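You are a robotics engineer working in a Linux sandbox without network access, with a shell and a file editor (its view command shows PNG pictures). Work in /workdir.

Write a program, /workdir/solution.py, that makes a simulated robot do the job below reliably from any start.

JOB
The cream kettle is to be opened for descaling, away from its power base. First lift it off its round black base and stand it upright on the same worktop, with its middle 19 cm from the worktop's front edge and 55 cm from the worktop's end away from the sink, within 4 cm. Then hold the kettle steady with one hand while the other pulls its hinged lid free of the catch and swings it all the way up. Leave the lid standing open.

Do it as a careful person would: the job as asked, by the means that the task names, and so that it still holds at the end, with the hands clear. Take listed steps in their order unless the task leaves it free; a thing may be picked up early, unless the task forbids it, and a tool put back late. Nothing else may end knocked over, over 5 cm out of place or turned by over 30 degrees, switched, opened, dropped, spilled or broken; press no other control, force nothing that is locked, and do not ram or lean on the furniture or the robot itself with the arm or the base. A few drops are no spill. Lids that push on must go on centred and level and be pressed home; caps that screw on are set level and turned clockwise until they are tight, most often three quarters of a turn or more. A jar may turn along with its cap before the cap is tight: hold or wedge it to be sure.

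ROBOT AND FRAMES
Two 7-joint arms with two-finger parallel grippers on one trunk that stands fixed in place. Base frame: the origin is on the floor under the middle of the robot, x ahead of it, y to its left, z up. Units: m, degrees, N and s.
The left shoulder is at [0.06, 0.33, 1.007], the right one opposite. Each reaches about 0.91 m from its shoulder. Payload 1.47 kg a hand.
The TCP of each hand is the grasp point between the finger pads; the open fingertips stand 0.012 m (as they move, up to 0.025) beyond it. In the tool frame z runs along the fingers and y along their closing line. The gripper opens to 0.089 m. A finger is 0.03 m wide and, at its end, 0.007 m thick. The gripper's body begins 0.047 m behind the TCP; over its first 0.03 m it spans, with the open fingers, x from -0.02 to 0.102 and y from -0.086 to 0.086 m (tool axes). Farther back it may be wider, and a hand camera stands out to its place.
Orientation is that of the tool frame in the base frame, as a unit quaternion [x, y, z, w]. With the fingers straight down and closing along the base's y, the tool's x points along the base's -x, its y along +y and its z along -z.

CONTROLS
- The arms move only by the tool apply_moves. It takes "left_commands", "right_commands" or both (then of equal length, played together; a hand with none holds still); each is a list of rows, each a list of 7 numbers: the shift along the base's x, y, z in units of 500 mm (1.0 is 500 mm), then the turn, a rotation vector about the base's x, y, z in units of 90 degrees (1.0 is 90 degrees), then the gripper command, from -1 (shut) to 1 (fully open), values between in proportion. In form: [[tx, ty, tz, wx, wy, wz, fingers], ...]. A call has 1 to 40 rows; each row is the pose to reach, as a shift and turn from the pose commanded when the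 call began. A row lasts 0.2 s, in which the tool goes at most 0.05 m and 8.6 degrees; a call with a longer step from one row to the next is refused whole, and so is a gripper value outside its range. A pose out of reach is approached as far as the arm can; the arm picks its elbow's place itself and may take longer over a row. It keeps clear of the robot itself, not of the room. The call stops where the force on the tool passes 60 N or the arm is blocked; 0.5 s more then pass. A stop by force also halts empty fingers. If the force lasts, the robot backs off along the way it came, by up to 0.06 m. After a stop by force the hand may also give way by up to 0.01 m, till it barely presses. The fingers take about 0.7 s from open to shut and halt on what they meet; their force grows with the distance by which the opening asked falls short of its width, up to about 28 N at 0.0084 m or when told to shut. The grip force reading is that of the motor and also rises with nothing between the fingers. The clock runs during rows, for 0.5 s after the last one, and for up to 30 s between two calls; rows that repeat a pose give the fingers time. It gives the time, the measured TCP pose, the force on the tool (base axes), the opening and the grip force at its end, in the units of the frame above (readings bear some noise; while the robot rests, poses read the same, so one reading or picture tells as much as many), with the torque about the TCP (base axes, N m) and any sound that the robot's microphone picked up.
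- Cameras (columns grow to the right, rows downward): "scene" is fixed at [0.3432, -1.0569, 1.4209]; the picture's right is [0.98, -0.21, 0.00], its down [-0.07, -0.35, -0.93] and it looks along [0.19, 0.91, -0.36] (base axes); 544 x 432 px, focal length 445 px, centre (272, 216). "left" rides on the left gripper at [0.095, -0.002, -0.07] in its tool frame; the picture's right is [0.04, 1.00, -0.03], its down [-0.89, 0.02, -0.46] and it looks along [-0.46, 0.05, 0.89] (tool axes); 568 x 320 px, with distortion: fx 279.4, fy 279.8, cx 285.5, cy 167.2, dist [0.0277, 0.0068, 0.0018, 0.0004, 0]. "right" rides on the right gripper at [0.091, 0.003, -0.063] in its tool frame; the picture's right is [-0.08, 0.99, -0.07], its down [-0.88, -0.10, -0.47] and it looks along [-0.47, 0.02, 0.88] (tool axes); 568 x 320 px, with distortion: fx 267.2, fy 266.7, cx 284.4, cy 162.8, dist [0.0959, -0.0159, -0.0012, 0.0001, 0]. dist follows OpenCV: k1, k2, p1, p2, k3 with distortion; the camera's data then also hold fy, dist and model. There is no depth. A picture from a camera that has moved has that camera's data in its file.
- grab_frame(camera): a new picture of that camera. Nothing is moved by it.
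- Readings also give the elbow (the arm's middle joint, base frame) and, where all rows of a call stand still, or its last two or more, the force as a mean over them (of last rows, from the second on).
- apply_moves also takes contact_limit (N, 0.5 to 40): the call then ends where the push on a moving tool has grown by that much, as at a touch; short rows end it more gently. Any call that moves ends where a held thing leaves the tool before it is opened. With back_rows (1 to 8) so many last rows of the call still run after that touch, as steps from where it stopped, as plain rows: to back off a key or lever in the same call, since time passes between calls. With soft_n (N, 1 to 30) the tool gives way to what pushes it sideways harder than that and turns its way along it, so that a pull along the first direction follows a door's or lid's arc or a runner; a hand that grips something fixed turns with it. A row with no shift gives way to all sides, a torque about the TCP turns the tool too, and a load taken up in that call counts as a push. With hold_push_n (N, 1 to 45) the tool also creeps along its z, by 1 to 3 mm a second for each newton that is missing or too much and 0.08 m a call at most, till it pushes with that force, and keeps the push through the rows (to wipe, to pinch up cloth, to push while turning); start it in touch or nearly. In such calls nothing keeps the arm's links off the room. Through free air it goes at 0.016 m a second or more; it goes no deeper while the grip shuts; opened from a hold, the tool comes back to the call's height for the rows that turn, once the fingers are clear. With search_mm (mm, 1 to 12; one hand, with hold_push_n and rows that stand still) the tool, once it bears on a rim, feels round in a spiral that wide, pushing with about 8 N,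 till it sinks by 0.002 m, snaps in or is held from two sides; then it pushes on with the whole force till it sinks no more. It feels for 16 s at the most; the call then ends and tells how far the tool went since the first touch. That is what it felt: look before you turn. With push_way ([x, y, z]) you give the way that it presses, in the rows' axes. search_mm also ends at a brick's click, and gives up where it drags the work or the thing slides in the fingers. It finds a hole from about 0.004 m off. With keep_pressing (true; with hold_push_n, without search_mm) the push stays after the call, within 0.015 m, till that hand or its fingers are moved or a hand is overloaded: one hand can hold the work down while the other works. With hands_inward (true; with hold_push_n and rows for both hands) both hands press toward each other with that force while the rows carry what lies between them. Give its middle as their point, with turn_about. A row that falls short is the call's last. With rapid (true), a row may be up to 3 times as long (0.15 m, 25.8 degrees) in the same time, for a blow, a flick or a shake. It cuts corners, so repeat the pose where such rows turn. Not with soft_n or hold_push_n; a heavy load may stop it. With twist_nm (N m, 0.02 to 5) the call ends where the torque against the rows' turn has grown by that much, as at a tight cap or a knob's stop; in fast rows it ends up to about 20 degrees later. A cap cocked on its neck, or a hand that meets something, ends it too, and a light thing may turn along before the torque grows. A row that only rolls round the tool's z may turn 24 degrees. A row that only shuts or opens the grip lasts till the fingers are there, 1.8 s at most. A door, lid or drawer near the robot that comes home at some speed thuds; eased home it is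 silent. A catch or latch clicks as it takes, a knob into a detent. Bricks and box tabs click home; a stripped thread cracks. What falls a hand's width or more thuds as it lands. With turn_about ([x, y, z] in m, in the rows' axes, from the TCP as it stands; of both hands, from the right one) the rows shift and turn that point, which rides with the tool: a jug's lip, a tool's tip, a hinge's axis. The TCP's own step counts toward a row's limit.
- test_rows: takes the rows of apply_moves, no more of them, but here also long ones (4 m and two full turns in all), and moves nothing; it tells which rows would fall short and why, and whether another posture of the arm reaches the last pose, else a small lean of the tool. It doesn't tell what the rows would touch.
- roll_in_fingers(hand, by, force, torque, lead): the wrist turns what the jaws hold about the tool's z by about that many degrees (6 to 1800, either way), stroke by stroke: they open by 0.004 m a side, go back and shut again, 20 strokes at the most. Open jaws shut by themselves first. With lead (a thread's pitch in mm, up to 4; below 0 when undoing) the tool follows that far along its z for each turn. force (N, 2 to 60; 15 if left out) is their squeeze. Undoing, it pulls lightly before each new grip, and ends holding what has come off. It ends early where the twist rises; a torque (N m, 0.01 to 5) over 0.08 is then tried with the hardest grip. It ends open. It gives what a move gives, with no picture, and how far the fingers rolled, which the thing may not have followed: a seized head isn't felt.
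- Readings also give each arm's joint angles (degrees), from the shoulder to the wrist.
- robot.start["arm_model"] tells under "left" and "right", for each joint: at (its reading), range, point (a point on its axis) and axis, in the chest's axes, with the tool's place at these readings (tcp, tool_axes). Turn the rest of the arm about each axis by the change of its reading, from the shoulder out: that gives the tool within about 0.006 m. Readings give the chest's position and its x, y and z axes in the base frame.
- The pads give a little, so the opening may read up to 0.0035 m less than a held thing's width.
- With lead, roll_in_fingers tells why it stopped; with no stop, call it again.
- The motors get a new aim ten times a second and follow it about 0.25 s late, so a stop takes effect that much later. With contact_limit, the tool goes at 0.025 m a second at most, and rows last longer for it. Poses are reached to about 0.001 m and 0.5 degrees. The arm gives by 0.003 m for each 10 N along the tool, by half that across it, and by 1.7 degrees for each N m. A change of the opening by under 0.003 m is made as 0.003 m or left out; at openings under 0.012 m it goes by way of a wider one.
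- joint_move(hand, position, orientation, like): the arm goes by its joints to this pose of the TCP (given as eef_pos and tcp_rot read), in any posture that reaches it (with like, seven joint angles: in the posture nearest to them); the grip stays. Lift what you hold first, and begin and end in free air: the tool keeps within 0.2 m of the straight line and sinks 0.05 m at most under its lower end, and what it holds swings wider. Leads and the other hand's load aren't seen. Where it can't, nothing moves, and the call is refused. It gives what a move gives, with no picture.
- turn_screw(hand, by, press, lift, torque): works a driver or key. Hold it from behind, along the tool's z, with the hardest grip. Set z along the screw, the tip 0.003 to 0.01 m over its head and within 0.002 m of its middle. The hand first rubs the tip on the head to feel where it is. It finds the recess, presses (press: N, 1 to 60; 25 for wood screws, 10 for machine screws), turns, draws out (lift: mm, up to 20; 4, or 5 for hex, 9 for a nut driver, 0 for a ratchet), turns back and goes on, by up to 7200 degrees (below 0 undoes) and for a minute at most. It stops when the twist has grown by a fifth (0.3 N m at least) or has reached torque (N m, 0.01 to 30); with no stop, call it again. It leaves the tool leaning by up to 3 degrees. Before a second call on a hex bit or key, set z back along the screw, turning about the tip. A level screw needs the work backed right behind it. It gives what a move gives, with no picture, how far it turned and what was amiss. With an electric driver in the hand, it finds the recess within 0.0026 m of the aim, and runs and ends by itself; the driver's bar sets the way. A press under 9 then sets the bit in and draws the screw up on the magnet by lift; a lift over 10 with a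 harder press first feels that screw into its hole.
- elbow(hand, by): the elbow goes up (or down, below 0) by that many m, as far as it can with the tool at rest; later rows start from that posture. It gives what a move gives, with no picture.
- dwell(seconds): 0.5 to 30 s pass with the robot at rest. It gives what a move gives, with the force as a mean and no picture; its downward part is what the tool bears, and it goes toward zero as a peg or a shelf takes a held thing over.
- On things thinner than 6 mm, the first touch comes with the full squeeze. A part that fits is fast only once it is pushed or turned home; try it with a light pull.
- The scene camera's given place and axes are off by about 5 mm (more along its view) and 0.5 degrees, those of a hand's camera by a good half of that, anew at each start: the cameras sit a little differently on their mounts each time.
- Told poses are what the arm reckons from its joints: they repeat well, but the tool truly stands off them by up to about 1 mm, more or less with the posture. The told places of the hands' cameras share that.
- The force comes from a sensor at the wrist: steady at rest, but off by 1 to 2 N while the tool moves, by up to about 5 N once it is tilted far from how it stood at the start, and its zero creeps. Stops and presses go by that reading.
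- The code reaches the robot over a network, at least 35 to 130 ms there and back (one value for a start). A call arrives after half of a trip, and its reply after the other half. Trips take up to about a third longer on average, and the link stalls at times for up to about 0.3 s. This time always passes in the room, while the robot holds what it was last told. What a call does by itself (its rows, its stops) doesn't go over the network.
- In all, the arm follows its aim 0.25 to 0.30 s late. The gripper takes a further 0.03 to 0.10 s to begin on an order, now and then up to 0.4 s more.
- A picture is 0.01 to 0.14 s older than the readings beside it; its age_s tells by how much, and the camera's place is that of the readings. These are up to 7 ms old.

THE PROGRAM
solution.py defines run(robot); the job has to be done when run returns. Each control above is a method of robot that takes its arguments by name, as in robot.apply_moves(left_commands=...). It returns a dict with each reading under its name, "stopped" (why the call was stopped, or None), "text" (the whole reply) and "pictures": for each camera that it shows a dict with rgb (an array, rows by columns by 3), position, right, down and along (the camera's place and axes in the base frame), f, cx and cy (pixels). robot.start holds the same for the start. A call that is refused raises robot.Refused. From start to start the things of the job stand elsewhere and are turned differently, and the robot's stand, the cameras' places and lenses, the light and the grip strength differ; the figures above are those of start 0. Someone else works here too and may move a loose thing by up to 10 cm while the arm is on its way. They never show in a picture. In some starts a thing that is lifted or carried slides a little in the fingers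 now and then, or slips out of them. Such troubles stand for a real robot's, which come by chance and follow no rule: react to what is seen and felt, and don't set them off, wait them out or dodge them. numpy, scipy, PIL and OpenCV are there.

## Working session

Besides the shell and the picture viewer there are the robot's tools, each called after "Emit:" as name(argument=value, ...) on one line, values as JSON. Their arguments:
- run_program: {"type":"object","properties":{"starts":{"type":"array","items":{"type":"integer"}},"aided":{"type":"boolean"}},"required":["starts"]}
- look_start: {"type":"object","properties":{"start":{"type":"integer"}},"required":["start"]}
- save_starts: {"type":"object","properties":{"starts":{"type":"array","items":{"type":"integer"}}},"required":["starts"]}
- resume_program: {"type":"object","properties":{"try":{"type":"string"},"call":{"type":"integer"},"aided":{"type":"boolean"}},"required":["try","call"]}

Start 0 reads:
t: 0.0
left_eef_pos: [0.3138, 0.0612, 1.3063]
left_tcp_rot: [0.002, 1.0, 0.0, 0.0]
left_ft_force: [0.0, 0.0, 0.0]
left_moment: [0.0, 0.0, 0.0]
left_opening: 0.0887
left_finger_force: 0.1
left_joint angles: [35.4, -0.6, 11.0, 57.3, 0.2, 123.3, -133.6]
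left_elbow: [0.094, 0.294, 1.2999]
right_eef_pos: [0.289, -0.263, 1.3059]
right_tcp_rot: [0.0, 1.0, -0.002, 0.0]
right_ft_force: [0.0, 0.0, 0.0]
right_moment: [0.0, 0.0, 0.0]
right_opening: 0.0887
right_finger_force: 0.2
right_joint angles: [70.0, -30.4, -24.2, 79.4, -15.3, 127.9, -140.7]
right_elbow: [0.044, -0.4382, 1.284]
chest position: [-0.0001, -0.0001, 1.0071]
chest axes: [[1.0, -0.0004, 0.0], [0.0004, 1.0, 0.0], [0.0, 0.0, 1.0]]
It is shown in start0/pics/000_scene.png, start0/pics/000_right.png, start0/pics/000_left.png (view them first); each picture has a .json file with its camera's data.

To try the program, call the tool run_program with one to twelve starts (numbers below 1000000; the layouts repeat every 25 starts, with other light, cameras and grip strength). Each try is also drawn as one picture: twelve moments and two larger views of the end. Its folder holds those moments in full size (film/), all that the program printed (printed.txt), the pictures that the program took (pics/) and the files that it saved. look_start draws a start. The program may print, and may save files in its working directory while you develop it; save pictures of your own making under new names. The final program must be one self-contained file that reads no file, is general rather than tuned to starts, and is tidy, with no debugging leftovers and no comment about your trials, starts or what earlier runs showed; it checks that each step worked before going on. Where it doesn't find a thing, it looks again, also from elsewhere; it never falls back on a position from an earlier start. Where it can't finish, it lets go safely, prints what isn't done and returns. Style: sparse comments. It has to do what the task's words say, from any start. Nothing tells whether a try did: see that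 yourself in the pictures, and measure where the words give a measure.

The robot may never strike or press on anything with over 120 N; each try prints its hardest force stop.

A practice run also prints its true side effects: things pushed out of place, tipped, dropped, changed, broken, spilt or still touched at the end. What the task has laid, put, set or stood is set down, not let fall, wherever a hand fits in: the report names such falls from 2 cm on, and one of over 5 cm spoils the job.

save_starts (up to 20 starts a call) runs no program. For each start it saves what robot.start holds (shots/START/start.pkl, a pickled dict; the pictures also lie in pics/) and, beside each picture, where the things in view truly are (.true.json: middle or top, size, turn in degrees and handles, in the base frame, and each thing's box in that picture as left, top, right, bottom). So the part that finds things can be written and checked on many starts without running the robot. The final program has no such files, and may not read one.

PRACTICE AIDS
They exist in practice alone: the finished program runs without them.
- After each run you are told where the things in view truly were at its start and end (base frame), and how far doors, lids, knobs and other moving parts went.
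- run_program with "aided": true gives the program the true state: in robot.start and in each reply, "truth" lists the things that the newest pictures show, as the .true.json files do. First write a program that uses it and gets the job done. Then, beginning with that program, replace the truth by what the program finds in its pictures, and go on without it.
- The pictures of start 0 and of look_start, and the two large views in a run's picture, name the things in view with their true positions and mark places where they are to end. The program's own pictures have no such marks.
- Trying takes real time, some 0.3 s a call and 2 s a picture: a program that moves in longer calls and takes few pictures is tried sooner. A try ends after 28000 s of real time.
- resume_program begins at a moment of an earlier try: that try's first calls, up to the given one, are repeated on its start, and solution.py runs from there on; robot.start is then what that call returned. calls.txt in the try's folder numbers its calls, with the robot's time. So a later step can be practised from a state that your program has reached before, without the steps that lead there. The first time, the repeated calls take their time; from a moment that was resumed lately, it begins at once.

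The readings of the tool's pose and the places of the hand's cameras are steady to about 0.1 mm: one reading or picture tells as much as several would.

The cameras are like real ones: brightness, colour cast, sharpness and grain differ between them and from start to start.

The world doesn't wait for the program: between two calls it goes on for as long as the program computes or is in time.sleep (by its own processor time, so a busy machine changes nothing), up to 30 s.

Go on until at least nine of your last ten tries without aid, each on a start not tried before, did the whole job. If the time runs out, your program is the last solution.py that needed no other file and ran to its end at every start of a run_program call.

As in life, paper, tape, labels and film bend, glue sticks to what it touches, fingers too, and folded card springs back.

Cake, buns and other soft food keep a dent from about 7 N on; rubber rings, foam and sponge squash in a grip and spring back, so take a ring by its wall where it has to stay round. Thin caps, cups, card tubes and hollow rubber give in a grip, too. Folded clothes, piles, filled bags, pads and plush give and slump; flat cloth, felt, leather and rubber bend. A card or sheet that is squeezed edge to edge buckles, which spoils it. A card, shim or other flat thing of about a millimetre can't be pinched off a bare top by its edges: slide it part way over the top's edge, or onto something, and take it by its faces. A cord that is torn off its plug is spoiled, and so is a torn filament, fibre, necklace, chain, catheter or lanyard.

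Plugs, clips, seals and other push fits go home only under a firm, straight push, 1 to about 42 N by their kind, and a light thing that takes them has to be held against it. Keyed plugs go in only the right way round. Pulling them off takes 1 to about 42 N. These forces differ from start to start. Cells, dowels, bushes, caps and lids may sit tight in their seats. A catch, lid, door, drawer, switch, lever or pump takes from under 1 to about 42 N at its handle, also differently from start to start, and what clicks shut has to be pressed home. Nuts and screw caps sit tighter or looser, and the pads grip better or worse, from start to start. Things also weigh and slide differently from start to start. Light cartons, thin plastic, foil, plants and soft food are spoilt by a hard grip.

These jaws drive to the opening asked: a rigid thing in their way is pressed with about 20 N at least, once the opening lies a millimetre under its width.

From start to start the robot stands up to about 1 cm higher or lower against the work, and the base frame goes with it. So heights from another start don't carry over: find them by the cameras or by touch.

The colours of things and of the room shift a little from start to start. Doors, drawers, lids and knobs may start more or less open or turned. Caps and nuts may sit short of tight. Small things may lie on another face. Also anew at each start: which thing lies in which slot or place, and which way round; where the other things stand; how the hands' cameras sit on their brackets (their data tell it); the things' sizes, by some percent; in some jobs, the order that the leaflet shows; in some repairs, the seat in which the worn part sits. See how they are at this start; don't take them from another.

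```bash
cd /workdir && ls -laR . | head -50 && cat start0/pics/*.json; nproc; python3 -c "import cv2, scipy, numpy; print(cv2.__version__, scipy.__version__, numpy.__version__)"
```

```text
.:
total 16
drwxr-xr-x  4 agent agent 4096 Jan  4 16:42 .
drwxr-xr-x 22 root  root  4096 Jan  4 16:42 ..
drwxr-xr-x  2 agent agent 4096 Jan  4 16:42 pics
drwxr-xr-x  3 agent agent 4096 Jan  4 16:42 start0

./pics:
total 8
drwxr-xr-x 2 agent agent 4096 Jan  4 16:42 .
drwxr-xr-x 4 agent agent 4096 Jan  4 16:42 ..

./start0:
total 12
drwxr-xr-x 3 agent agent 4096 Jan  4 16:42 .
drwxr-xr-x 4 agent agent 4096 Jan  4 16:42 ..
drwxr-xr-x 2 agent agent 4096 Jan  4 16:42 pics

./start0/pics:
total 832
drwxr-xr-x 2 agent agent   4096 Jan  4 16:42 .
drwxr-xr-x 3 agent agent   4096 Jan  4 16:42 ..
-rw-r--r-- 1 agent agent    273 Jan  1  1970 000_left.json
-rw-r--r-- 1 agent agent 280146 Jan  1  1970 000_left.png
-rw-r--r-- 1 agent agent    276 Jan  1  1970 000_right.json
-rw-r--r-- 1 agent agent 230594 Jan  1  1970 000_right.png
-rw-r--r-- 1 agent agent    197 Jan  1  1970 000_scene.json
-rw-r--r-- 1 agent agent 314373 Jan  1  1970 000_scene.png
{"position": [0.2191, 0.0589, 1.3759], "right": [-0.038, 0.9987, 0.0341], "down": [0.8888, 0.0181, 0.458], "along": [0.4567, 0.0477, -0.8883], "f": 279.4, "cx": 285.5, "cy": 167.2, "fy": 279.8, "dist": [0.0277, 0.0068, 0.0018, 0.0004, 0], "model": "radial", "age_s": 0.015}{"position": [0.1994, -0.2599, 1.369], "right": [0.0765, 0.995, 0.0641], "down": [0.8786, -0.0978, 0.4674], "along": [0.4713, 0.0206, -0.8817], "f": 267.2, "cx": 284.4, "cy": 162.8, "fy": 266.7, "dist": [0.0959, -0.0159, -0.0012, 0.0001, 0], "model": "radial", "age_s": 0.019}{"position": [0.3432, -1.0569, 1.4209], "right": [0.9784, -0.2068, 0.0], "down": [-0.0738, -0.349, -0.9342], "along":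 [0.1932, 0.914, -0.3567], "f": 445.0, "cx": 272.0, "cy": 216.0, "age_s": 0.043}2
4.12.0 1.16.1 2.3.5
```

View /workdir/start0/pics/000_scene.png

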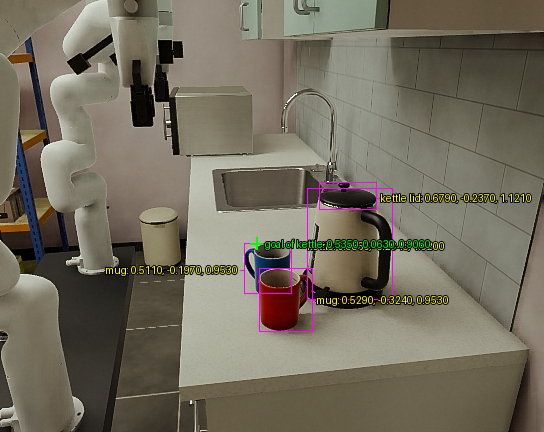

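View /workdir/start0/pics/000_right.png

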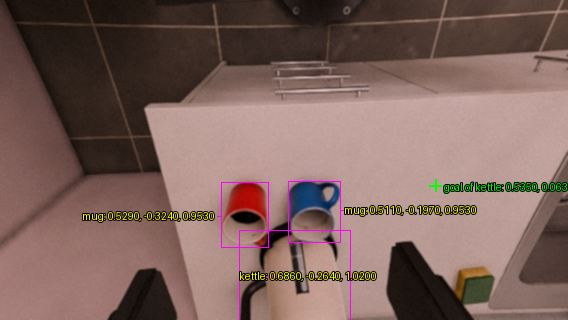

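View /workdir/start0/pics/000_left.png

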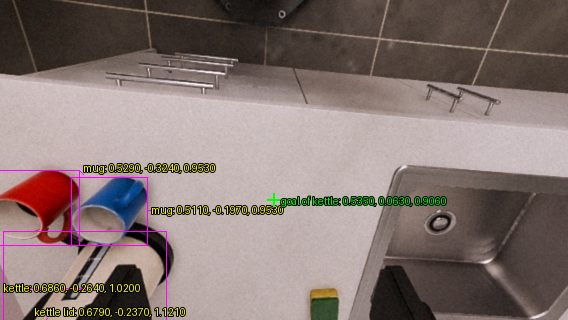

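Emit:
save_starts(starts=[0,1,2,3,4,5,6,7,8,9,10,11,12,13,14])

```text
shots/0: start.pkl, pics/000_scene.true.json, pics/000_right.true.json, pics/000_left.true.json
shots/1: start.pkl, pics/000_scene.true.json, pics/000_right.true.json, pics/000_left.true.json
shots/2: start.pkl, pics/000_scene.true.json, pics/000_right.true.json, pics/000_left.true.json
shots/3: start.pkl, pics/000_scene.true.json, pics/000_right.true.json, pics/000_left.true.json
shots/4: start.pkl, pics/000_scene.true.json, pics/000_right.true.json, pics/000_left.true.json
shots/5: start.pkl, pics/000_scene.true.json, pics/000_right.true.json, pics/000_left.true.json
shots/6: start.pkl, pics/000_scene.true.json, pics/000_right.true.json, pics/000_left.true.json
shots/7: start.pkl, pics/000_scene.true.json, pics/000_right.true.json, pics/000_left.true.json
shots/8: start.pkl, pics/000_scene.true.json, pics/000_right.true.json, pics/000_left.true.json
shots/9: start.pkl, pics/000_scene.true.json, pics/000_right.true.json, pics/000_left.true.json
shots/10: start.pkl, pics/000_scene.true.json, pics/000_right.true.json, pics/000_left.true.json
shots/11: start.pkl, pics/000_scene.true.json, pics/000_right.true.json, pics/000_left.true.json
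shots/12: start.pkl, pics/000_scene.true.json, pics/000_right.true.json, pics/000_left.true.json
shots/13: start.pkl, pics/000_scene.true.json, pics/000_right.true.json, pics/000_left.true.json
shots/14: start.pkl, pics/000_scene.true.json, pics/000_right.true.json, pics/000_left.true.json
```

```bash
cd /workdir && ls shots/0 shots/0/pics && for f in shots/0/pics/*.true.json; do echo $f; cat $f; echo; done; python3 -c "
import pickle, pprint
s=pickle.load(open('shots/0/start.pkl','rb'))
for k,v in s.items():
    if k=='pictures':
        for c,p in v.items(): print(c,{a:(b if a!='rgb' else b.shape) for a,b in p.items()})
    else: print(k,':',v)
"; pip list 2>/dev/null
```

```text
shots/0:
pics
start.pkl

shots/0/pics:
000_left.json
000_left.png
000_left.true.json
000_right.json
000_right.png
000_right.true.json
000_scene.json
000_scene.png
000_scene.true.json
shots/0/pics/000_left.true.json
{"time_s": 0.0, "things": [{"name": "kettle", "centre": [0.686, -0.264, 1.02], "size": [0.219, 0.156, 0.196], "yaw": -73.0, "tilt": 0, "foot_top_z": [0.922, 1.118], "handles": [[0.713, -0.354, 1.035]], "box": [3, 231, 166, 342]}, {"name": "right worktop", "top": [0.644, -0.116, 0.906], "size": [0.747, 0.596], "yaw": -93.0}, {"name": "kettle lid", "centre": [0.679, -0.237, 1.121], "handles": [[0.674, -0.222, 1.144]], "moves": "turns", "axis": [0.96, 0.29, 0.0], "pivot": [0.695, -0.293, 1.121], "now": -0.0, "shut_open": [0.0, 82.0], "box": [34, 338, 60, 341]}, {"name": "mug", "centre": [0.529, -0.324, 0.953], "size": [0.116, 0.078, 0.095], "yaw": 19.0, "tilt": 0, "foot_top_z": [0.906, 1.001], "handles": [[0.579, -0.306, 0.961]], "box": [-18, 170, 79, 245]}, {"name": "mug", "centre": [0.511, -0.197, 0.953], "size": [0.116, 0.078, 0.095], "yaw": 134.0, "tilt": 0, "foot_top_z": [0.906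, 1.001], "handles": [[0.474, -0.158, 0.961]], "box": [71, 177, 147, 245]}]}
shots/0/pics/000_right.true.json
{"time_s": 0.0, "things": [{"name": "kettle", "centre": [0.686, -0.264, 1.02], "size": [0.219, 0.156, 0.196], "yaw": -73.0, "tilt": 0, "foot_top_z": [0.922, 1.118], "handles": [[0.713, -0.354, 1.035]], "box": [239, 230, 350, 326]}, {"name": "right worktop", "top": [0.644, -0.116, 0.906], "size": [0.747, 0.596], "yaw": -93.0}, {"name": "kettle lid", "centre": [0.679, -0.237, 1.121], "handles": [[0.674, -0.222, 1.144]], "moves": "turns", "axis": [0.96, 0.29, 0.0], "pivot": [0.695, -0.293, 1.121], "now": -0.0, "shut_open": [0.0, 82.0]}, {"name": "mug", "centre": [0.529, -0.324, 0.953], "size": [0.116, 0.078, 0.095], "yaw": 19.0, "tilt": 0, "foot_top_z": [0.906, 1.001], "handles": [[0.579, -0.306, 0.961]], "box": [221, 182, 268, 247]}, {"name": "mug", "centre": [0.511, -0.197, 0.953], "size": [0.116, 0.078, 0.095], "yaw": 134.0, "tilt": 0, "foot_top_z": [0.906, 1.001], "handles": [[0.474, -0.158, 0.961]], "box": [288, 181, 340, 242]}]}
shots/0/pics/000_scene.true.json
{"time_s": 0.0, "things": [{"name": "kettle", "centre": [0.686, -0.264, 1.02], "size": [0.219, 0.156, 0.196], "yaw": -73.0, "tilt": 0, "foot_top_z": [0.922, 1.118], "handles": [[0.713, -0.354, 1.035]], "box": [307, 188, 392, 299]}, {"name": "right worktop", "top": [0.644, -0.116, 0.906], "size": [0.747, 0.596], "yaw": -93.0}, {"name": "kettle lid", "centre": [0.679, -0.237, 1.121], "handles": [[0.674, -0.222, 1.144]], "moves": "turns", "axis": [0.96, 0.29, 0.0], "pivot": [0.695, -0.293, 1.121], "now": -0.0, "shut_open": [0.0, 82.0], "box": [319, 182, 376, 209]}, {"name": "mug", "centre": [0.529, -0.324, 0.953], "size": [0.116, 0.078, 0.095], "yaw": 19.0, "tilt": 0, "foot_top_z": [0.906, 1.001], "handles":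 [[0.579, -0.306, 0.961]], "box": [259, 268, 312, 331]}, {"name": "mug", "centre": [0.511, -0.197, 0.953], "size": [0.116, 0.078, 0.095], "yaw": 134.0, "tilt": 0, "foot_top_z": [0.906, 1.001], "handles": [[0.474, -0.158, 0.961]], "box": [244, 243, 291, 293]}]}
stopped : None
text : t: 0.0
left_eef_pos: [0.3138, 0.0612, 1.3063]
left_tcp_rot: [0.002, 1.0, 0.0, 0.0]
left_ft_force: [0.0, 0.0, 0.0]
left_moment: [0.0, 0.0, 0.0]
left_opening: 0.0887
left_finger_force: 0.1
left_joint angles: [35.4, -0.6, 11.0, 57.3, 0.2, 123.3, -133.6]
left_elbow: [0.094, 0.294, 1.2999]
right_eef_pos: [0.289, -0.263, 1.3059]
right_tcp_rot: [0.0, 1.0, -0.002, 0.0]
right_ft_force: [0.0, 0.0, 0.0]
right_moment: [0.0, 0.0, 0.0]
right_opening: 0.0887
right_finger_force: 0.2
right_joint angles: [70.0, -30.4, -24.2, 79.4, -15.3, 127.9, -140.7]
right_elbow: [0.044, -0.4382, 1.284]
chest position: [-0.0001, -0.0001, 1.0071]
chest axes: [[1.0, -0.0004, 0.0], [0.0004, 1.0, 0.0], [0.0, 0.0, 1.0]]
t : 0.0
left_eef_pos : [0.3138, 0.0612, 1.3063]
left_tcp_rot : [0.002, 1.0, 0.0, 0.0]
left_ft_force : [0.0, 0.0, 0.0]
left_moment : [0.0, 0.0, 0.0]
left_opening : 0.0887
left_finger_force : 0.1
left_joint angles : [35.4, -0.6, 11.0, 57.3, 0.2, 123.3, -133.6]
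left_elbow : [0.094, 0.294, 1.2999]
right_eef_pos : [0.289, -0.263, 1.3059]
right_tcp_rot : [0.0, 1.0, -0.002, 0.0]
right_ft_force : [0.0, 0.0, 0.0]
right_moment : [0.0, 0.0, 0.0]
right_opening : 0.0887
right_finger_force : 0.2
right_joint angles : [70.0, -30.4, -24.2, 79.4, -15.3, 127.9, -140.7]
right_elbow : [0.044, -0.4382, 1.284]
chest position : [-0.0001, -0.0001, 1.0071]
chest axes : [[1.0, -0.0004, 0.0], [0.0004, 1.0, 0.0], [0.0, 0.0, 1.0]]
scene {'position': array([ 0.3432, -1.0569,  1.4209]), 'right': array([ 0.9784, -0.2068,  0.    ]), 'down': array([-0.0738, -0.349 , -0.9342]), 'along': array([ 0.1932,  0.914 , -0.3567]), 'f': 445.0, 'cx': 272.0, 'cy': 216.0, 'age_s': 0.043, 'rgb': (432, 544, 3)}
right {'position': array([ 0.1994, -0.2599,  1.369 ]), 'right': array([0.0765, 0.995 , 0.0641]), 'down': array([ 0.8786, -0.0978,  0.4674]), 'along': array([ 0.4713,  0.0206, -0.8817]), 'f': 267.2, 'cx': 284.4, 'cy': 162.8, 'fy': 266.7, 'dist': array([ 0.0959, -0.0159, -0.0012,  0.0001,  0.    ]), 'model': 'radial', 'age_s': 0.019, 'rgb': (320, 568, 3)}
left {'position': array([0.2191, 0.0589, 1.3759]), 'right': array([-0.038 ,  0.9987,  0.0341]), 'down': array([0.8888, 0.0181, 0.458 ]), 'along': array([ 0.4567,  0.0477, -0.8883]), 'f': 279.4, 'cx': 285.5, 'cy': 167.2, 'fy': 279.8, 'dist': array([0.0277, 0.0068, 0.0018, 0.0004, 0.    ]), 'model': 'radial', 'age_s': 0.015, 'rgb': (320, 568, 3)}
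arm_model : {'left': {'at': [35.45, -0.56, 11.0, 57.3, 0.16, 123.25, -133.61], 'range': [[-175.0, 175.0], [-116.0, 118.0], [-175.0, 175.0], [-3.0, 181.0], [-175.0, 175.0], [-95.0, 178.0], [-175.0, 175.0]], 'point': [[0.06, 0.33, 0.0], [0.06, 0.33, 0.0], [0.0576, 0.3317, 0.293], [0.0938, 0.2936, 0.2935], [0.2615, 0.1165, 0.5461], [0.2615, 0.1165, 0.5461], [0.3138, 0.0613, 0.4491]], 'axis': [[0.0, 0.0, -1.0], [0.5799, 0.8147, 0.0], [0.008, -0.0057, -1.0], [0.7247, 0.689, 0.0019], [-0.5755, 0.6068, -0.5483], [0.7258, 0.6879, -0.0005], [0.0003, 0.0003, 1.0]], 'slides': [False, False, False, False, False, False, False], 'tcp': [0.3137, 0.0613, 0.2993], 'tool_axes': [[-1.0, 0.0026, 0.0003], [0.0026, 1.0, -0.0003], [-0.0003, -0.0003, -1.0]]}, 'right': {'at': [70.05, -30.37, -24.17, 79.39, -15.34, 127.85, -140.69], 'range': [[-175.0, 175.0], [-116.0, 118.0], [-175.0, 175.0], [-3.0, 181.0], [-175.0, 175.0], [-95.0, 178.0], [-175.0, 175.0]], 'point': [[0.06, -0.33, 0.0], [0.06, -0.33, 0.0], [0.0095, -0.4692, 0.2528], [0.0438, -0.4377, 0.277], [0.2304, -0.3104, 0.5458], [0.2304, -0.3104, 0.5458], [0.2892, -0.2625, 0.4487]], 'axis': [[0.0, 0.0, 1.0], [-0.94, 0.3413, 0.0], [-0.1725, -0.4752, 0.8628], [-0.737, 0.6434, 0.207], [0.6106, 0.5023, 0.6123], [-0.634, 0.7733, -0.0022], [0.0001, -0.0028, -1.0]], 'slides': [False, False, False, False, False, False, False], 'tcp': [0.2892, -0.2629, 0.2989], 'tool_axes': [[-1.0, -0.0007, -0.0001], [-0.0007, 1.0, -0.0028], [0.0001, -0.0028, -1.0]]}}
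```

```bash
cd /workdir && mkdir -p dev && cat > dev/mont.py <<'E'
import sys, cv2, numpy as np
def mont(ims, cols, out, labels=None):
    h=max(i.shape[0] for i in ims); w=max(i.shape[1] for i in ims)
    rows=(len(ims)+cols-1)//cols
    M=np.zeros((rows*h,cols*w,3),np.uint8)
    for k,i in enumerate(ims):
        i=i.copy()
        if labels: cv2.putText(i,str(labels[k]),(4,16),0,0.55,(0,255,255),2)
        M[k//cols*h:k//cols*h+i.shape[0],k%cols*w:k%cols*w+i.shape[1]]=i
    cv2.imwrite(out,M)
if __name__=='__main__':
    out=sys.argv[1]; cols=int(sys.argv[2]); fs=sys.argv[3:]
    mont([cv2.imread(f) for f in fs],cols,out,['/'.join(f.replace('/pics','').split('/')[-2:]) for f in fs])
E
python3 dev/mont.py dev/a.png 4 $(for i in 1 2 3 4 5 6 7 8 9 10 11 12; do echo shots/$i/pics/000_scene.png; done)
python3 - <<'E'
import json,pickle
for i in range(15):
    s=pickle.load(open(f'shots/{i}/start.pkl','rb'))
    T={}
    print('---',i,s['left_eef_pos'],s['right_eef_pos'],s['pictures']['scene']['position'],s['pictures']['scene']['along'],s['pictures']['scene']['f'],s['chest position'])
    for c in ['scene','left','right']:
        for t in json.load(open(f'shots/{i}/pics/000_{c}.true.json'))['things']:
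            t.pop('box',None); t.pop('tilt',None); t.pop('moves',None)
            T[str(t)]=t
    for t in T.values():
        if t['name'] in('kettle','kettle lid') or 'worktop' in t['name']: print('  ',*t.values())
        else: print('  ',t['name'],t.get('centre'))
E
```

```text
--- 0 [0.3138, 0.0612, 1.3063] [0.289, -0.263, 1.3059] [ 0.3432 -1.0569  1.4209] [ 0.1932  0.914  -0.3567] 445.0 [-0.0001, -0.0001, 1.0071]
   kettle [0.686, -0.264, 1.02] [0.219, 0.156, 0.196] -73.0 [0.922, 1.118] [[0.713, -0.354, 1.035]]
   right worktop [0.644, -0.116, 0.906] [0.747, 0.596] -93.0
   kettle lid [0.679, -0.237, 1.121] [[0.674, -0.222, 1.144]] [0.96, 0.29, 0.0] [0.695, -0.293, 1.121] -0.0 [0.0, 82.0]
   mug [0.529, -0.324, 0.953]
   mug [0.511, -0.197, 0.953]
--- 1 [0.3092, 0.0832, 1.3148] [0.2775, -0.1612, 1.3152] [0.23   1.2019 1.5568] [ 0.3187 -0.8915 -0.3218] 593.5 [-0.0001, 0.0001, 1.0069]
   kettle [0.693, -0.181, 1.029] [0.219, 0.156, 0.196] -95.0 [0.931, 1.127] [[0.685, -0.274, 1.044]]
   right worktop [0.636, -0.048, 0.915] [0.747, 0.596] -89.0
   kettle lid [0.696, -0.153, 1.13] [[0.696, -0.137, 1.153]] [1.0, -0.09, 0.0] [0.69, -0.211, 1.13] -0.0 [0.0, 82.0]
   mug [0.382, -0.149, 0.962]
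   mug [0.472, -0.293, 0.962]
--- 2 [0.3191, 0.0338, 1.3033] [0.2833, -0.2701, 1.3029] [0.6612 0.817  1.5289] [-0.0569 -0.8773 -0.4766] 487.2 [0.0001, 0.0002, 1.007]
   kettle [0.686, -0.254, 1.017] [0.219, 0.156, 0.196] -92.0 [0.919, 1.115] [[0.684, -0.348, 1.033]]
   right worktop [0.639, -0.127, 0.904] [0.747, 0.596] -93.0
   kettle lid [0.688, -0.226, 1.118] [[0.688, -0.21, 1.142]] [1.0, -0.03, 0.0] [0.686, -0.284, 1.118] -0.0 [0.0, 82.0]
   mug [0.463, -0.182, 0.951]
   mug [0.504, -0.319, 0.951]
--- 3 [0.3092, 0.0846, 1.3099] [0.2528, -0.1974, 1.3102] [ 0.7733 -1.0256  1.4021] [-0.2383  0.9268 -0.2903] 507.7 [0.0001, 0.0001, 1.0071]
   kettle [0.671, -0.197, 1.025] [0.219, 0.156, 0.196] -85.0 [0.927, 1.122] [[0.679, -0.29, 1.04]]
   right worktop [0.625, -0.057, 0.911] [0.747, 0.596] -89.0
   kettle lid [0.669, -0.169, 1.125] [[0.668, -0.153, 1.149]] [1.0, 0.08, 0.0] [0.674, -0.227, 1.125] -0.0 [0.0, 82.0]
   mug [0.484, -0.144, 0.958]
   mug [0.497, -0.296, 0.958]
--- 4 [0.3141, 0.0632, 1.3078] [0.255, -0.1931, 1.3344] [ 0.7413 -1.0012  1.4155] [-0.2228  0.9202 -0.3217] 485.5 [0.0001, 0.0, 1.0068]
   kettle [0.705, -0.162, 1.022] [0.219, 0.156, 0.196] -84.0 [0.924, 1.12] [[0.714, -0.255, 1.037]]
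   right worktop [0.62, -0.026, 0.908] [0.747, 0.596] -83.0
   kettle lid [0.702, -0.134, 1.123] [[0.7, -0.118, 1.146]] [1.0, 0.1, 0.0] [0.708, -0.192, 1.123] -0.0 [0.0, 82.0]
   mug [0.473, -0.124, 0.955]
--- 5 [0.3271, 0.33, 1.3142] [0.249, -0.2015, 1.3138] [ 0.6401 -1.0724  1.3442] [-0.1357  0.9619 -0.2372] 473.6 [0.0001, -0.0001, 1.0071]
   kettle [0.658, -0.278, 1.028] [0.219, 0.156, 0.196] -103.0 [0.93, 1.125] [[0.637, -0.369, 1.043]]
   right worktop [0.614, -0.127, 0.914] [0.747, 0.596] -95.0
   kettle lid [0.664, -0.251, 1.128] [[0.667, -0.235, 1.152]] [0.98, -0.22, 0.0] [0.651, -0.307, 1.128] -0.0 [0.0, 82.0]
   mug [0.392, -0.28, 0.961]
--- 6 [0.3134, 0.0666, 1.3008] [0.2936, -0.2587, 1.3011] [0.7277 0.9038 1.381 ] [-0.0528 -0.9521 -0.3012] 486.6 [-0.0, 0.0001, 1.0069]
   kettle [0.719, -0.248, 1.015] [0.219, 0.156, 0.196] -119.0 [0.917, 1.113] [[0.674, -0.33, 1.03]]
   right worktop [0.684, -0.089, 0.901] [0.747, 0.596] -96.0
   kettle lid [0.733, -0.224, 1.116] [[0.741, -0.21, 1.139]] [0.88, -0.48, 0.0] [0.705, -0.275, 1.116] -0.0 [0.0, 82.0]
   mug [0.445, -0.372, 0.948]
   mug [0.532, -0.234, 0.948]
--- 7 [0.3025, 0.1053, 1.3051] [0.2644, -0.1803, 1.3048] [ 0.6737 -1.0198  1.4398] [-0.1439  0.9229 -0.3571] 476.9 [-0.0, -0.0, 1.007]
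   kettle [0.726, -0.163, 1.019] [0.219, 0.156, 0.196] -85.0 [0.921, 1.117] [[0.733, -0.257, 1.034]]
   right worktop [0.657, -0.031, 0.905] [0.747, 0.596] -83.0
   kettle lid [0.724, -0.135, 1.119] [[0.722, -0.119, 1.143]] [1.0, 0.08, 0.0] [0.728, -0.193, 1.12] -0.0 [0.0, 82.0]
   mug [0.444, -0.185, 0.952]
   mug [0.435, -0.33, 0.952]
--- 8 [0.3179, 0.0424, 1.3154] [0.2551, -0.1933, 1.3159] [ 0.5084 -1.0509  1.3921] [ 0.0348  0.9529 -0.3013] 464.6 [-0.0, 0.0, 1.007]
   kettle [0.709, -0.212, 1.03] [0.219, 0.156, 0.196] -66.0 [0.932, 1.128] [[0.746, -0.297, 1.045]]
   right worktop [0.633, -0.066, 0.916] [0.747, 0.596] -91.0
   kettle lid [0.698, -0.186, 1.13] [[0.691, -0.171, 1.154]] [0.92, 0.4, 0.0] [0.721, -0.239, 1.131] -0.0 [0.0, 82.0]
   mug [0.436, -0.207, 0.963]
--- 9 [0.3127, 0.0696, 1.307] [0.2447, -0.2073, 1.3075] [0.5578 0.8801 1.4525] [ 0.0478 -0.9335 -0.3554] 488.4 [-0.0001, 0.0, 1.0071]
   kettle [0.672, -0.231, 1.021] [0.219, 0.156, 0.196] -73.0 [0.923, 1.119] [[0.699, -0.32, 1.036]]
   right worktop [0.61, -0.092, 0.907] [0.747, 0.596] -95.0
   kettle lid [0.664, -0.204, 1.122] [[0.659, -0.188, 1.145]] [0.96, 0.29, 0.0] [0.68, -0.259, 1.122] -0.0 [0.0, 82.0]
   mug [0.386, -0.147, 0.955]
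   mug [0.409, -0.305, 0.955]
--- 10 [0.3182, 0.0365, 1.3109] [0.27, -0.1735, 1.3102] [ 0.0923 -0.9102  1.4793] [ 0.4182  0.8036 -0.4235] 427.7 [0.0001, -0.0, 1.0069]
   kettle [0.72, -0.235, 1.025] [0.219, 0.156, 0.196] -84.0 [0.927, 1.123] [[0.729, -0.329, 1.04]]
   right worktop [0.678, -0.091, 0.911] [0.747, 0.596] -90.0
   kettle lid [0.718, -0.208, 1.126] [[0.715, -0.191, 1.149]] [0.99, 0.1, 0.0] [0.723, -0.265, 1.126] -0.0 [0.0, 82.0]
   mug [0.435, -0.148, 0.958]
   mug [0.464, -0.316, 0.958]
--- 11 [0.3138, 0.0644, 1.309] [0.2664, -0.1774, 1.3341] [ 0.3995 -1.016   1.4601] [ 0.1681  0.9045 -0.392 ] 448.0 [-0.0001, 0.0, 1.007]
   kettle [0.764, -0.197, 1.023] [0.219, 0.156, 0.196] -70.0 [0.925, 1.121] [[0.796, -0.285, 1.038]]
   right worktop [0.681, -0.054, 0.909] [0.747, 0.596] -88.0
   kettle lid [0.755, -0.17, 1.124] [[0.749, -0.155, 1.148]] [0.94, 0.34, 0.0] [0.775, -0.225, 1.124] -0.0 [0.0, 82.0]
   mug [0.47, -0.28, 0.957]
--- 12 [0.3016, 0.1094, 1.3147] [0.2567, -0.192, 1.3141] [ 0.5735 -1.0247  1.3553] [-0.0788  0.962  -0.2613] 467.3 [0.0001, -0.0001, 1.0069]
   kettle [0.695, -0.157, 1.028] [0.219, 0.156, 0.196] -69.0 [0.93, 1.127] [[0.729, -0.244, 1.044]]
   right worktop [0.619, -0.025, 0.914] [0.747, 0.596] -85.0
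   kettle lid [0.685, -0.131, 1.129] [[0.679, -0.116, 1.153]] [0.93, 0.37, 0.0] [0.706, -0.185, 1.129] -0.0 [0.0, 82.0]
   mug [0.425, -0.186, 0.962]
--- 13 [0.3195, 0.0218, 1.3] [0.2569, -0.1916, 1.3003] [0.2562 0.8101 1.4816] [ 0.3957 -0.8464 -0.3564] 535.8 [-0.0001, -0.0001, 1.007]
   kettle [0.654, -0.242, 1.014] [0.219, 0.156, 0.196] -102.0 [0.916, 1.112] [[0.633, -0.333, 1.029]]
   right worktop [0.616, -0.093, 0.9] [0.747, 0.596] -93.0
   kettle lid [0.66, -0.215, 1.115] [[0.663, -0.198, 1.139]] [0.98, -0.22, 0.0] [0.647, -0.271, 1.115] -0.0 [0.0, 82.0]
   mug [0.403, -0.27, 0.948]
--- 14 [0.3118, 0.0747, 1.3036] [0.2714, -0.1703, 1.3034] [ 0.8024 -0.9442  1.4522] [-0.2755  0.8936 -0.3545] 509.0 [-0.0002, -0.0001, 1.0069]
   kettle [0.671, -0.146, 1.017] [0.219, 0.156, 0.196] -105.0 [0.919, 1.115] [[0.646, -0.236, 1.033]]
   right worktop [0.611, -0.001, 0.904] [0.747, 0.596] -86.0
   kettle lid [0.679, -0.119, 1.118] [[0.683, -0.103, 1.142]] [0.96, -0.27, 0.0] [0.663, -0.175, 1.118] -0.0 [0.0, 82.0]
   mug [0.387, -0.214, 0.951]
   mug [0.472, -0.295, 0.951]
```

View /workdir/dev/a.png

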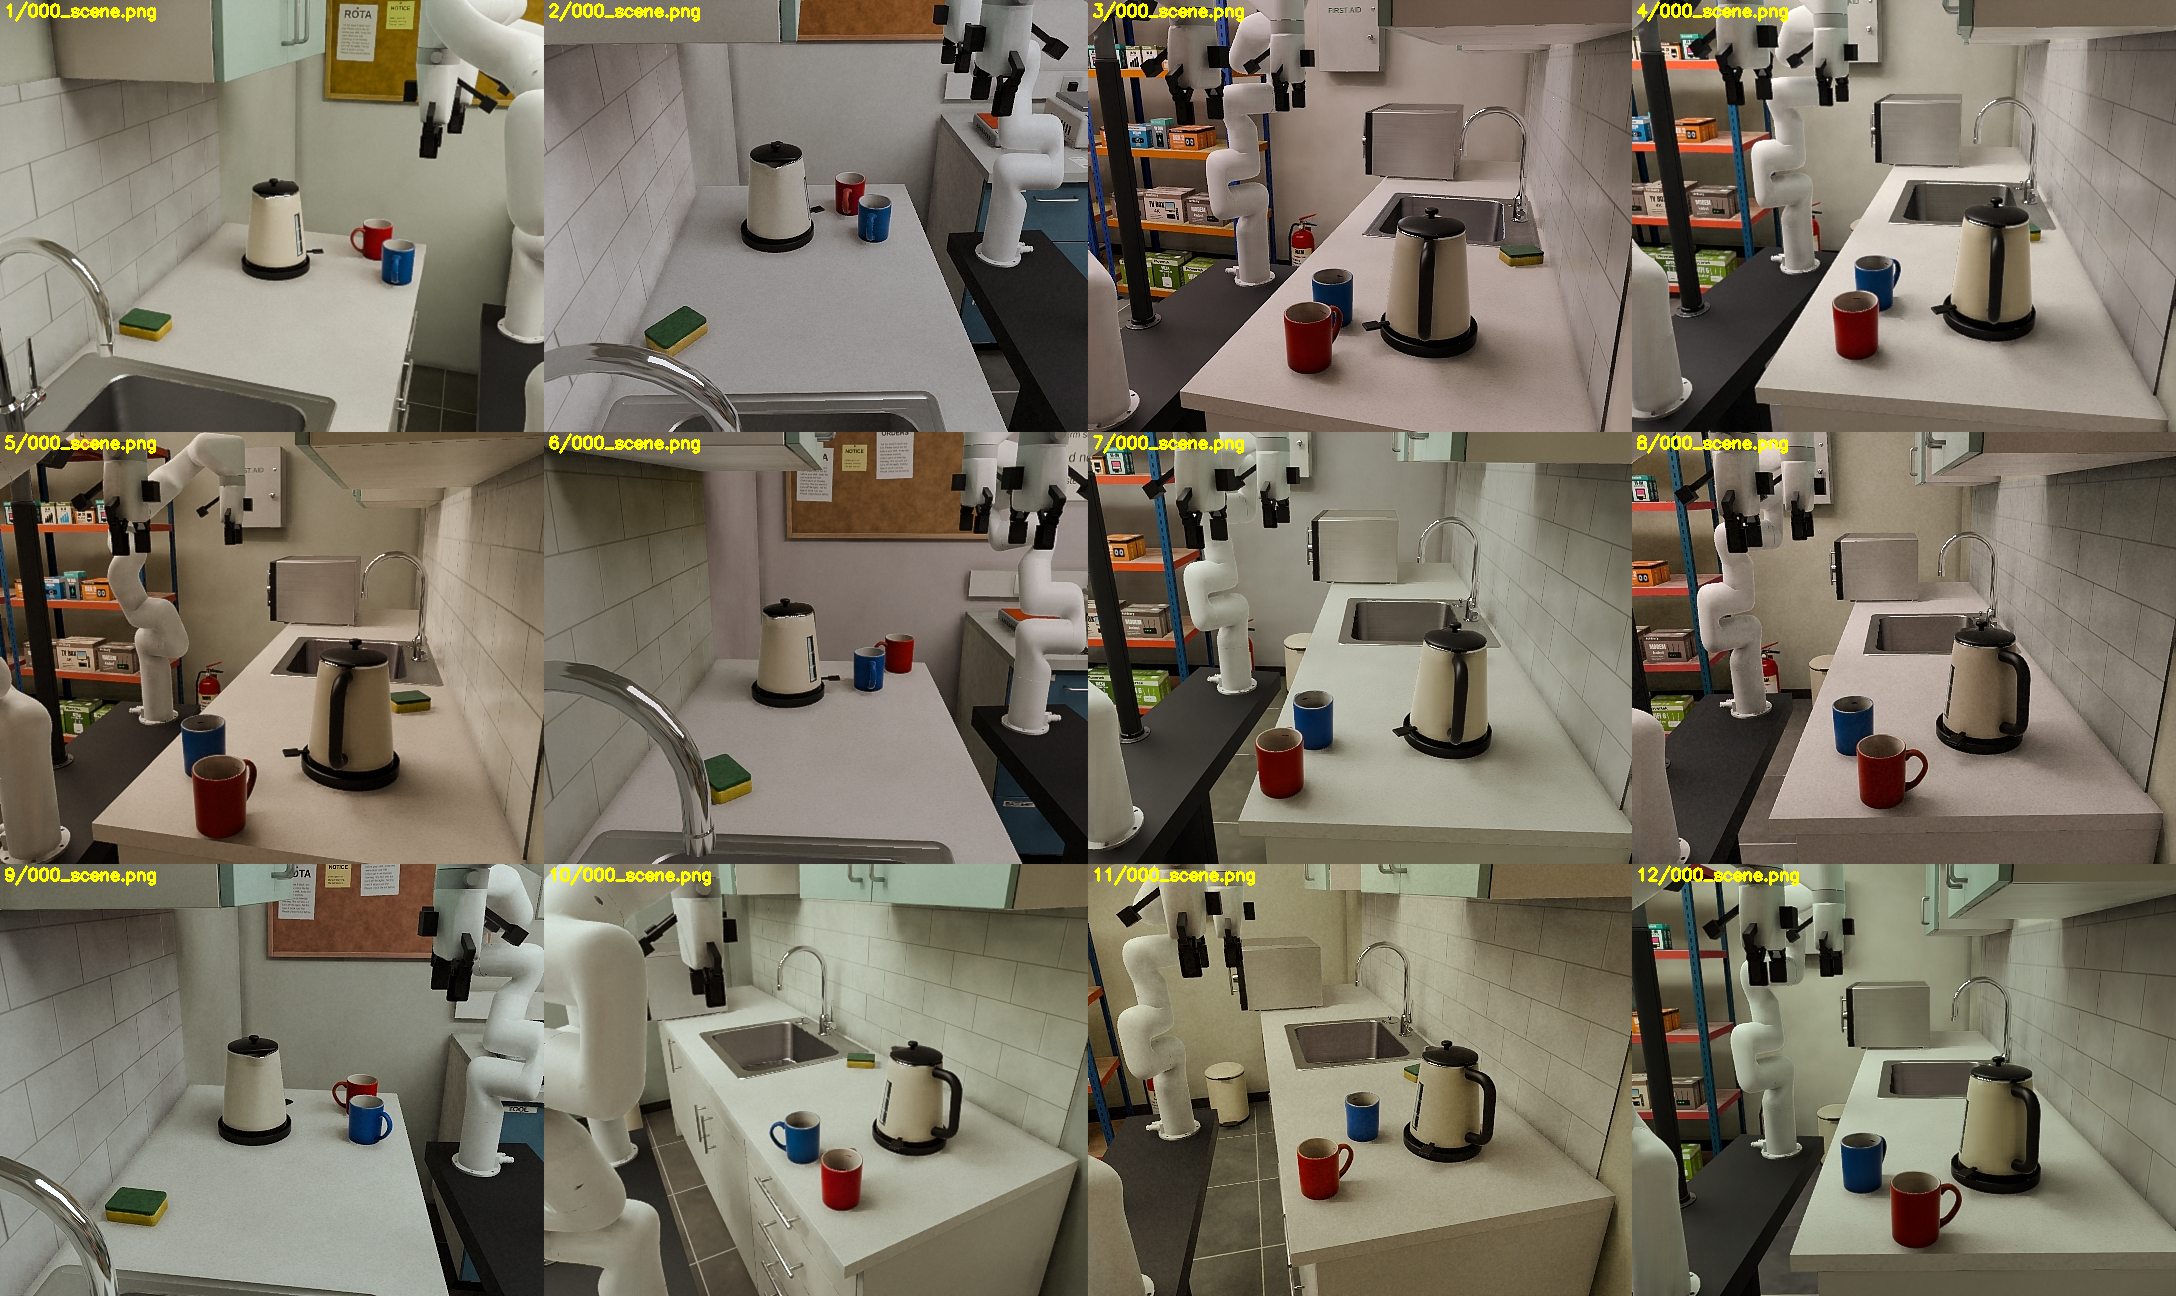

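```bash
cd /workdir && python3 dev/mont.py dev/a.png 4 $(for i in 1 2 3 4 5 6 7 8 9 10; do echo shots/$i/pics/000_right.png shots/$i/pics/000_left.png; done)
cat > dev/geo.py <<'E'
import numpy as np, cv2, json, pickle
def proj(p,P):
    P=np.atleast_2d(P)-np.array(p['position'])
    z=P@np.array(p['along']); x=P@np.array(p['right'])/z; y=P@np.array(p['down'])/z
    if 'dist' in p:
        k1,k2,p1,p2,k3=p['dist']; r=x*x+y*y; g=1+k1*r+k2*r*r+k3*r**3
        x,y=x*g+2*p1*x*y+p2*(r+2*x*x), y*g+p1*(r+2*y*y)+2*p2*x*y
    return np.c_[p['cx']+p['f']*x,p['cy']+p.get('fy',p['f'])*y]
def truth(i):
    T={}
    for c in ['scene','left','right']:
        for t in json.load(open(f'/workdir/shots/{i}/pics/000_{c}.true.json'))['things']:
            T[t['name']]=t
    return T
def start(i): return pickle.load(open(f'/workdir/shots/{i}/start.pkl','rb'))
E
python3 - <<'E'
import sys; sys.path.insert(0,'dev')
from geo import *; from mont import mont
ims=[]
for i in [0,3,5,8,10,11,2,6]:
    p=start(i)['pictures']['scene']; u,v=proj(p,truth(i)['kettle']['centre'])[0].astype(int)
    ims.append(cv2.resize(p['rgb'][v-80:v+90,u-65:u+65,::-1],None,fx=4,fy=4,interpolation=cv2.INTER_CUBIC))
mont(ims,4,'dev/b.png')
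E
```

```text
(no output)
```

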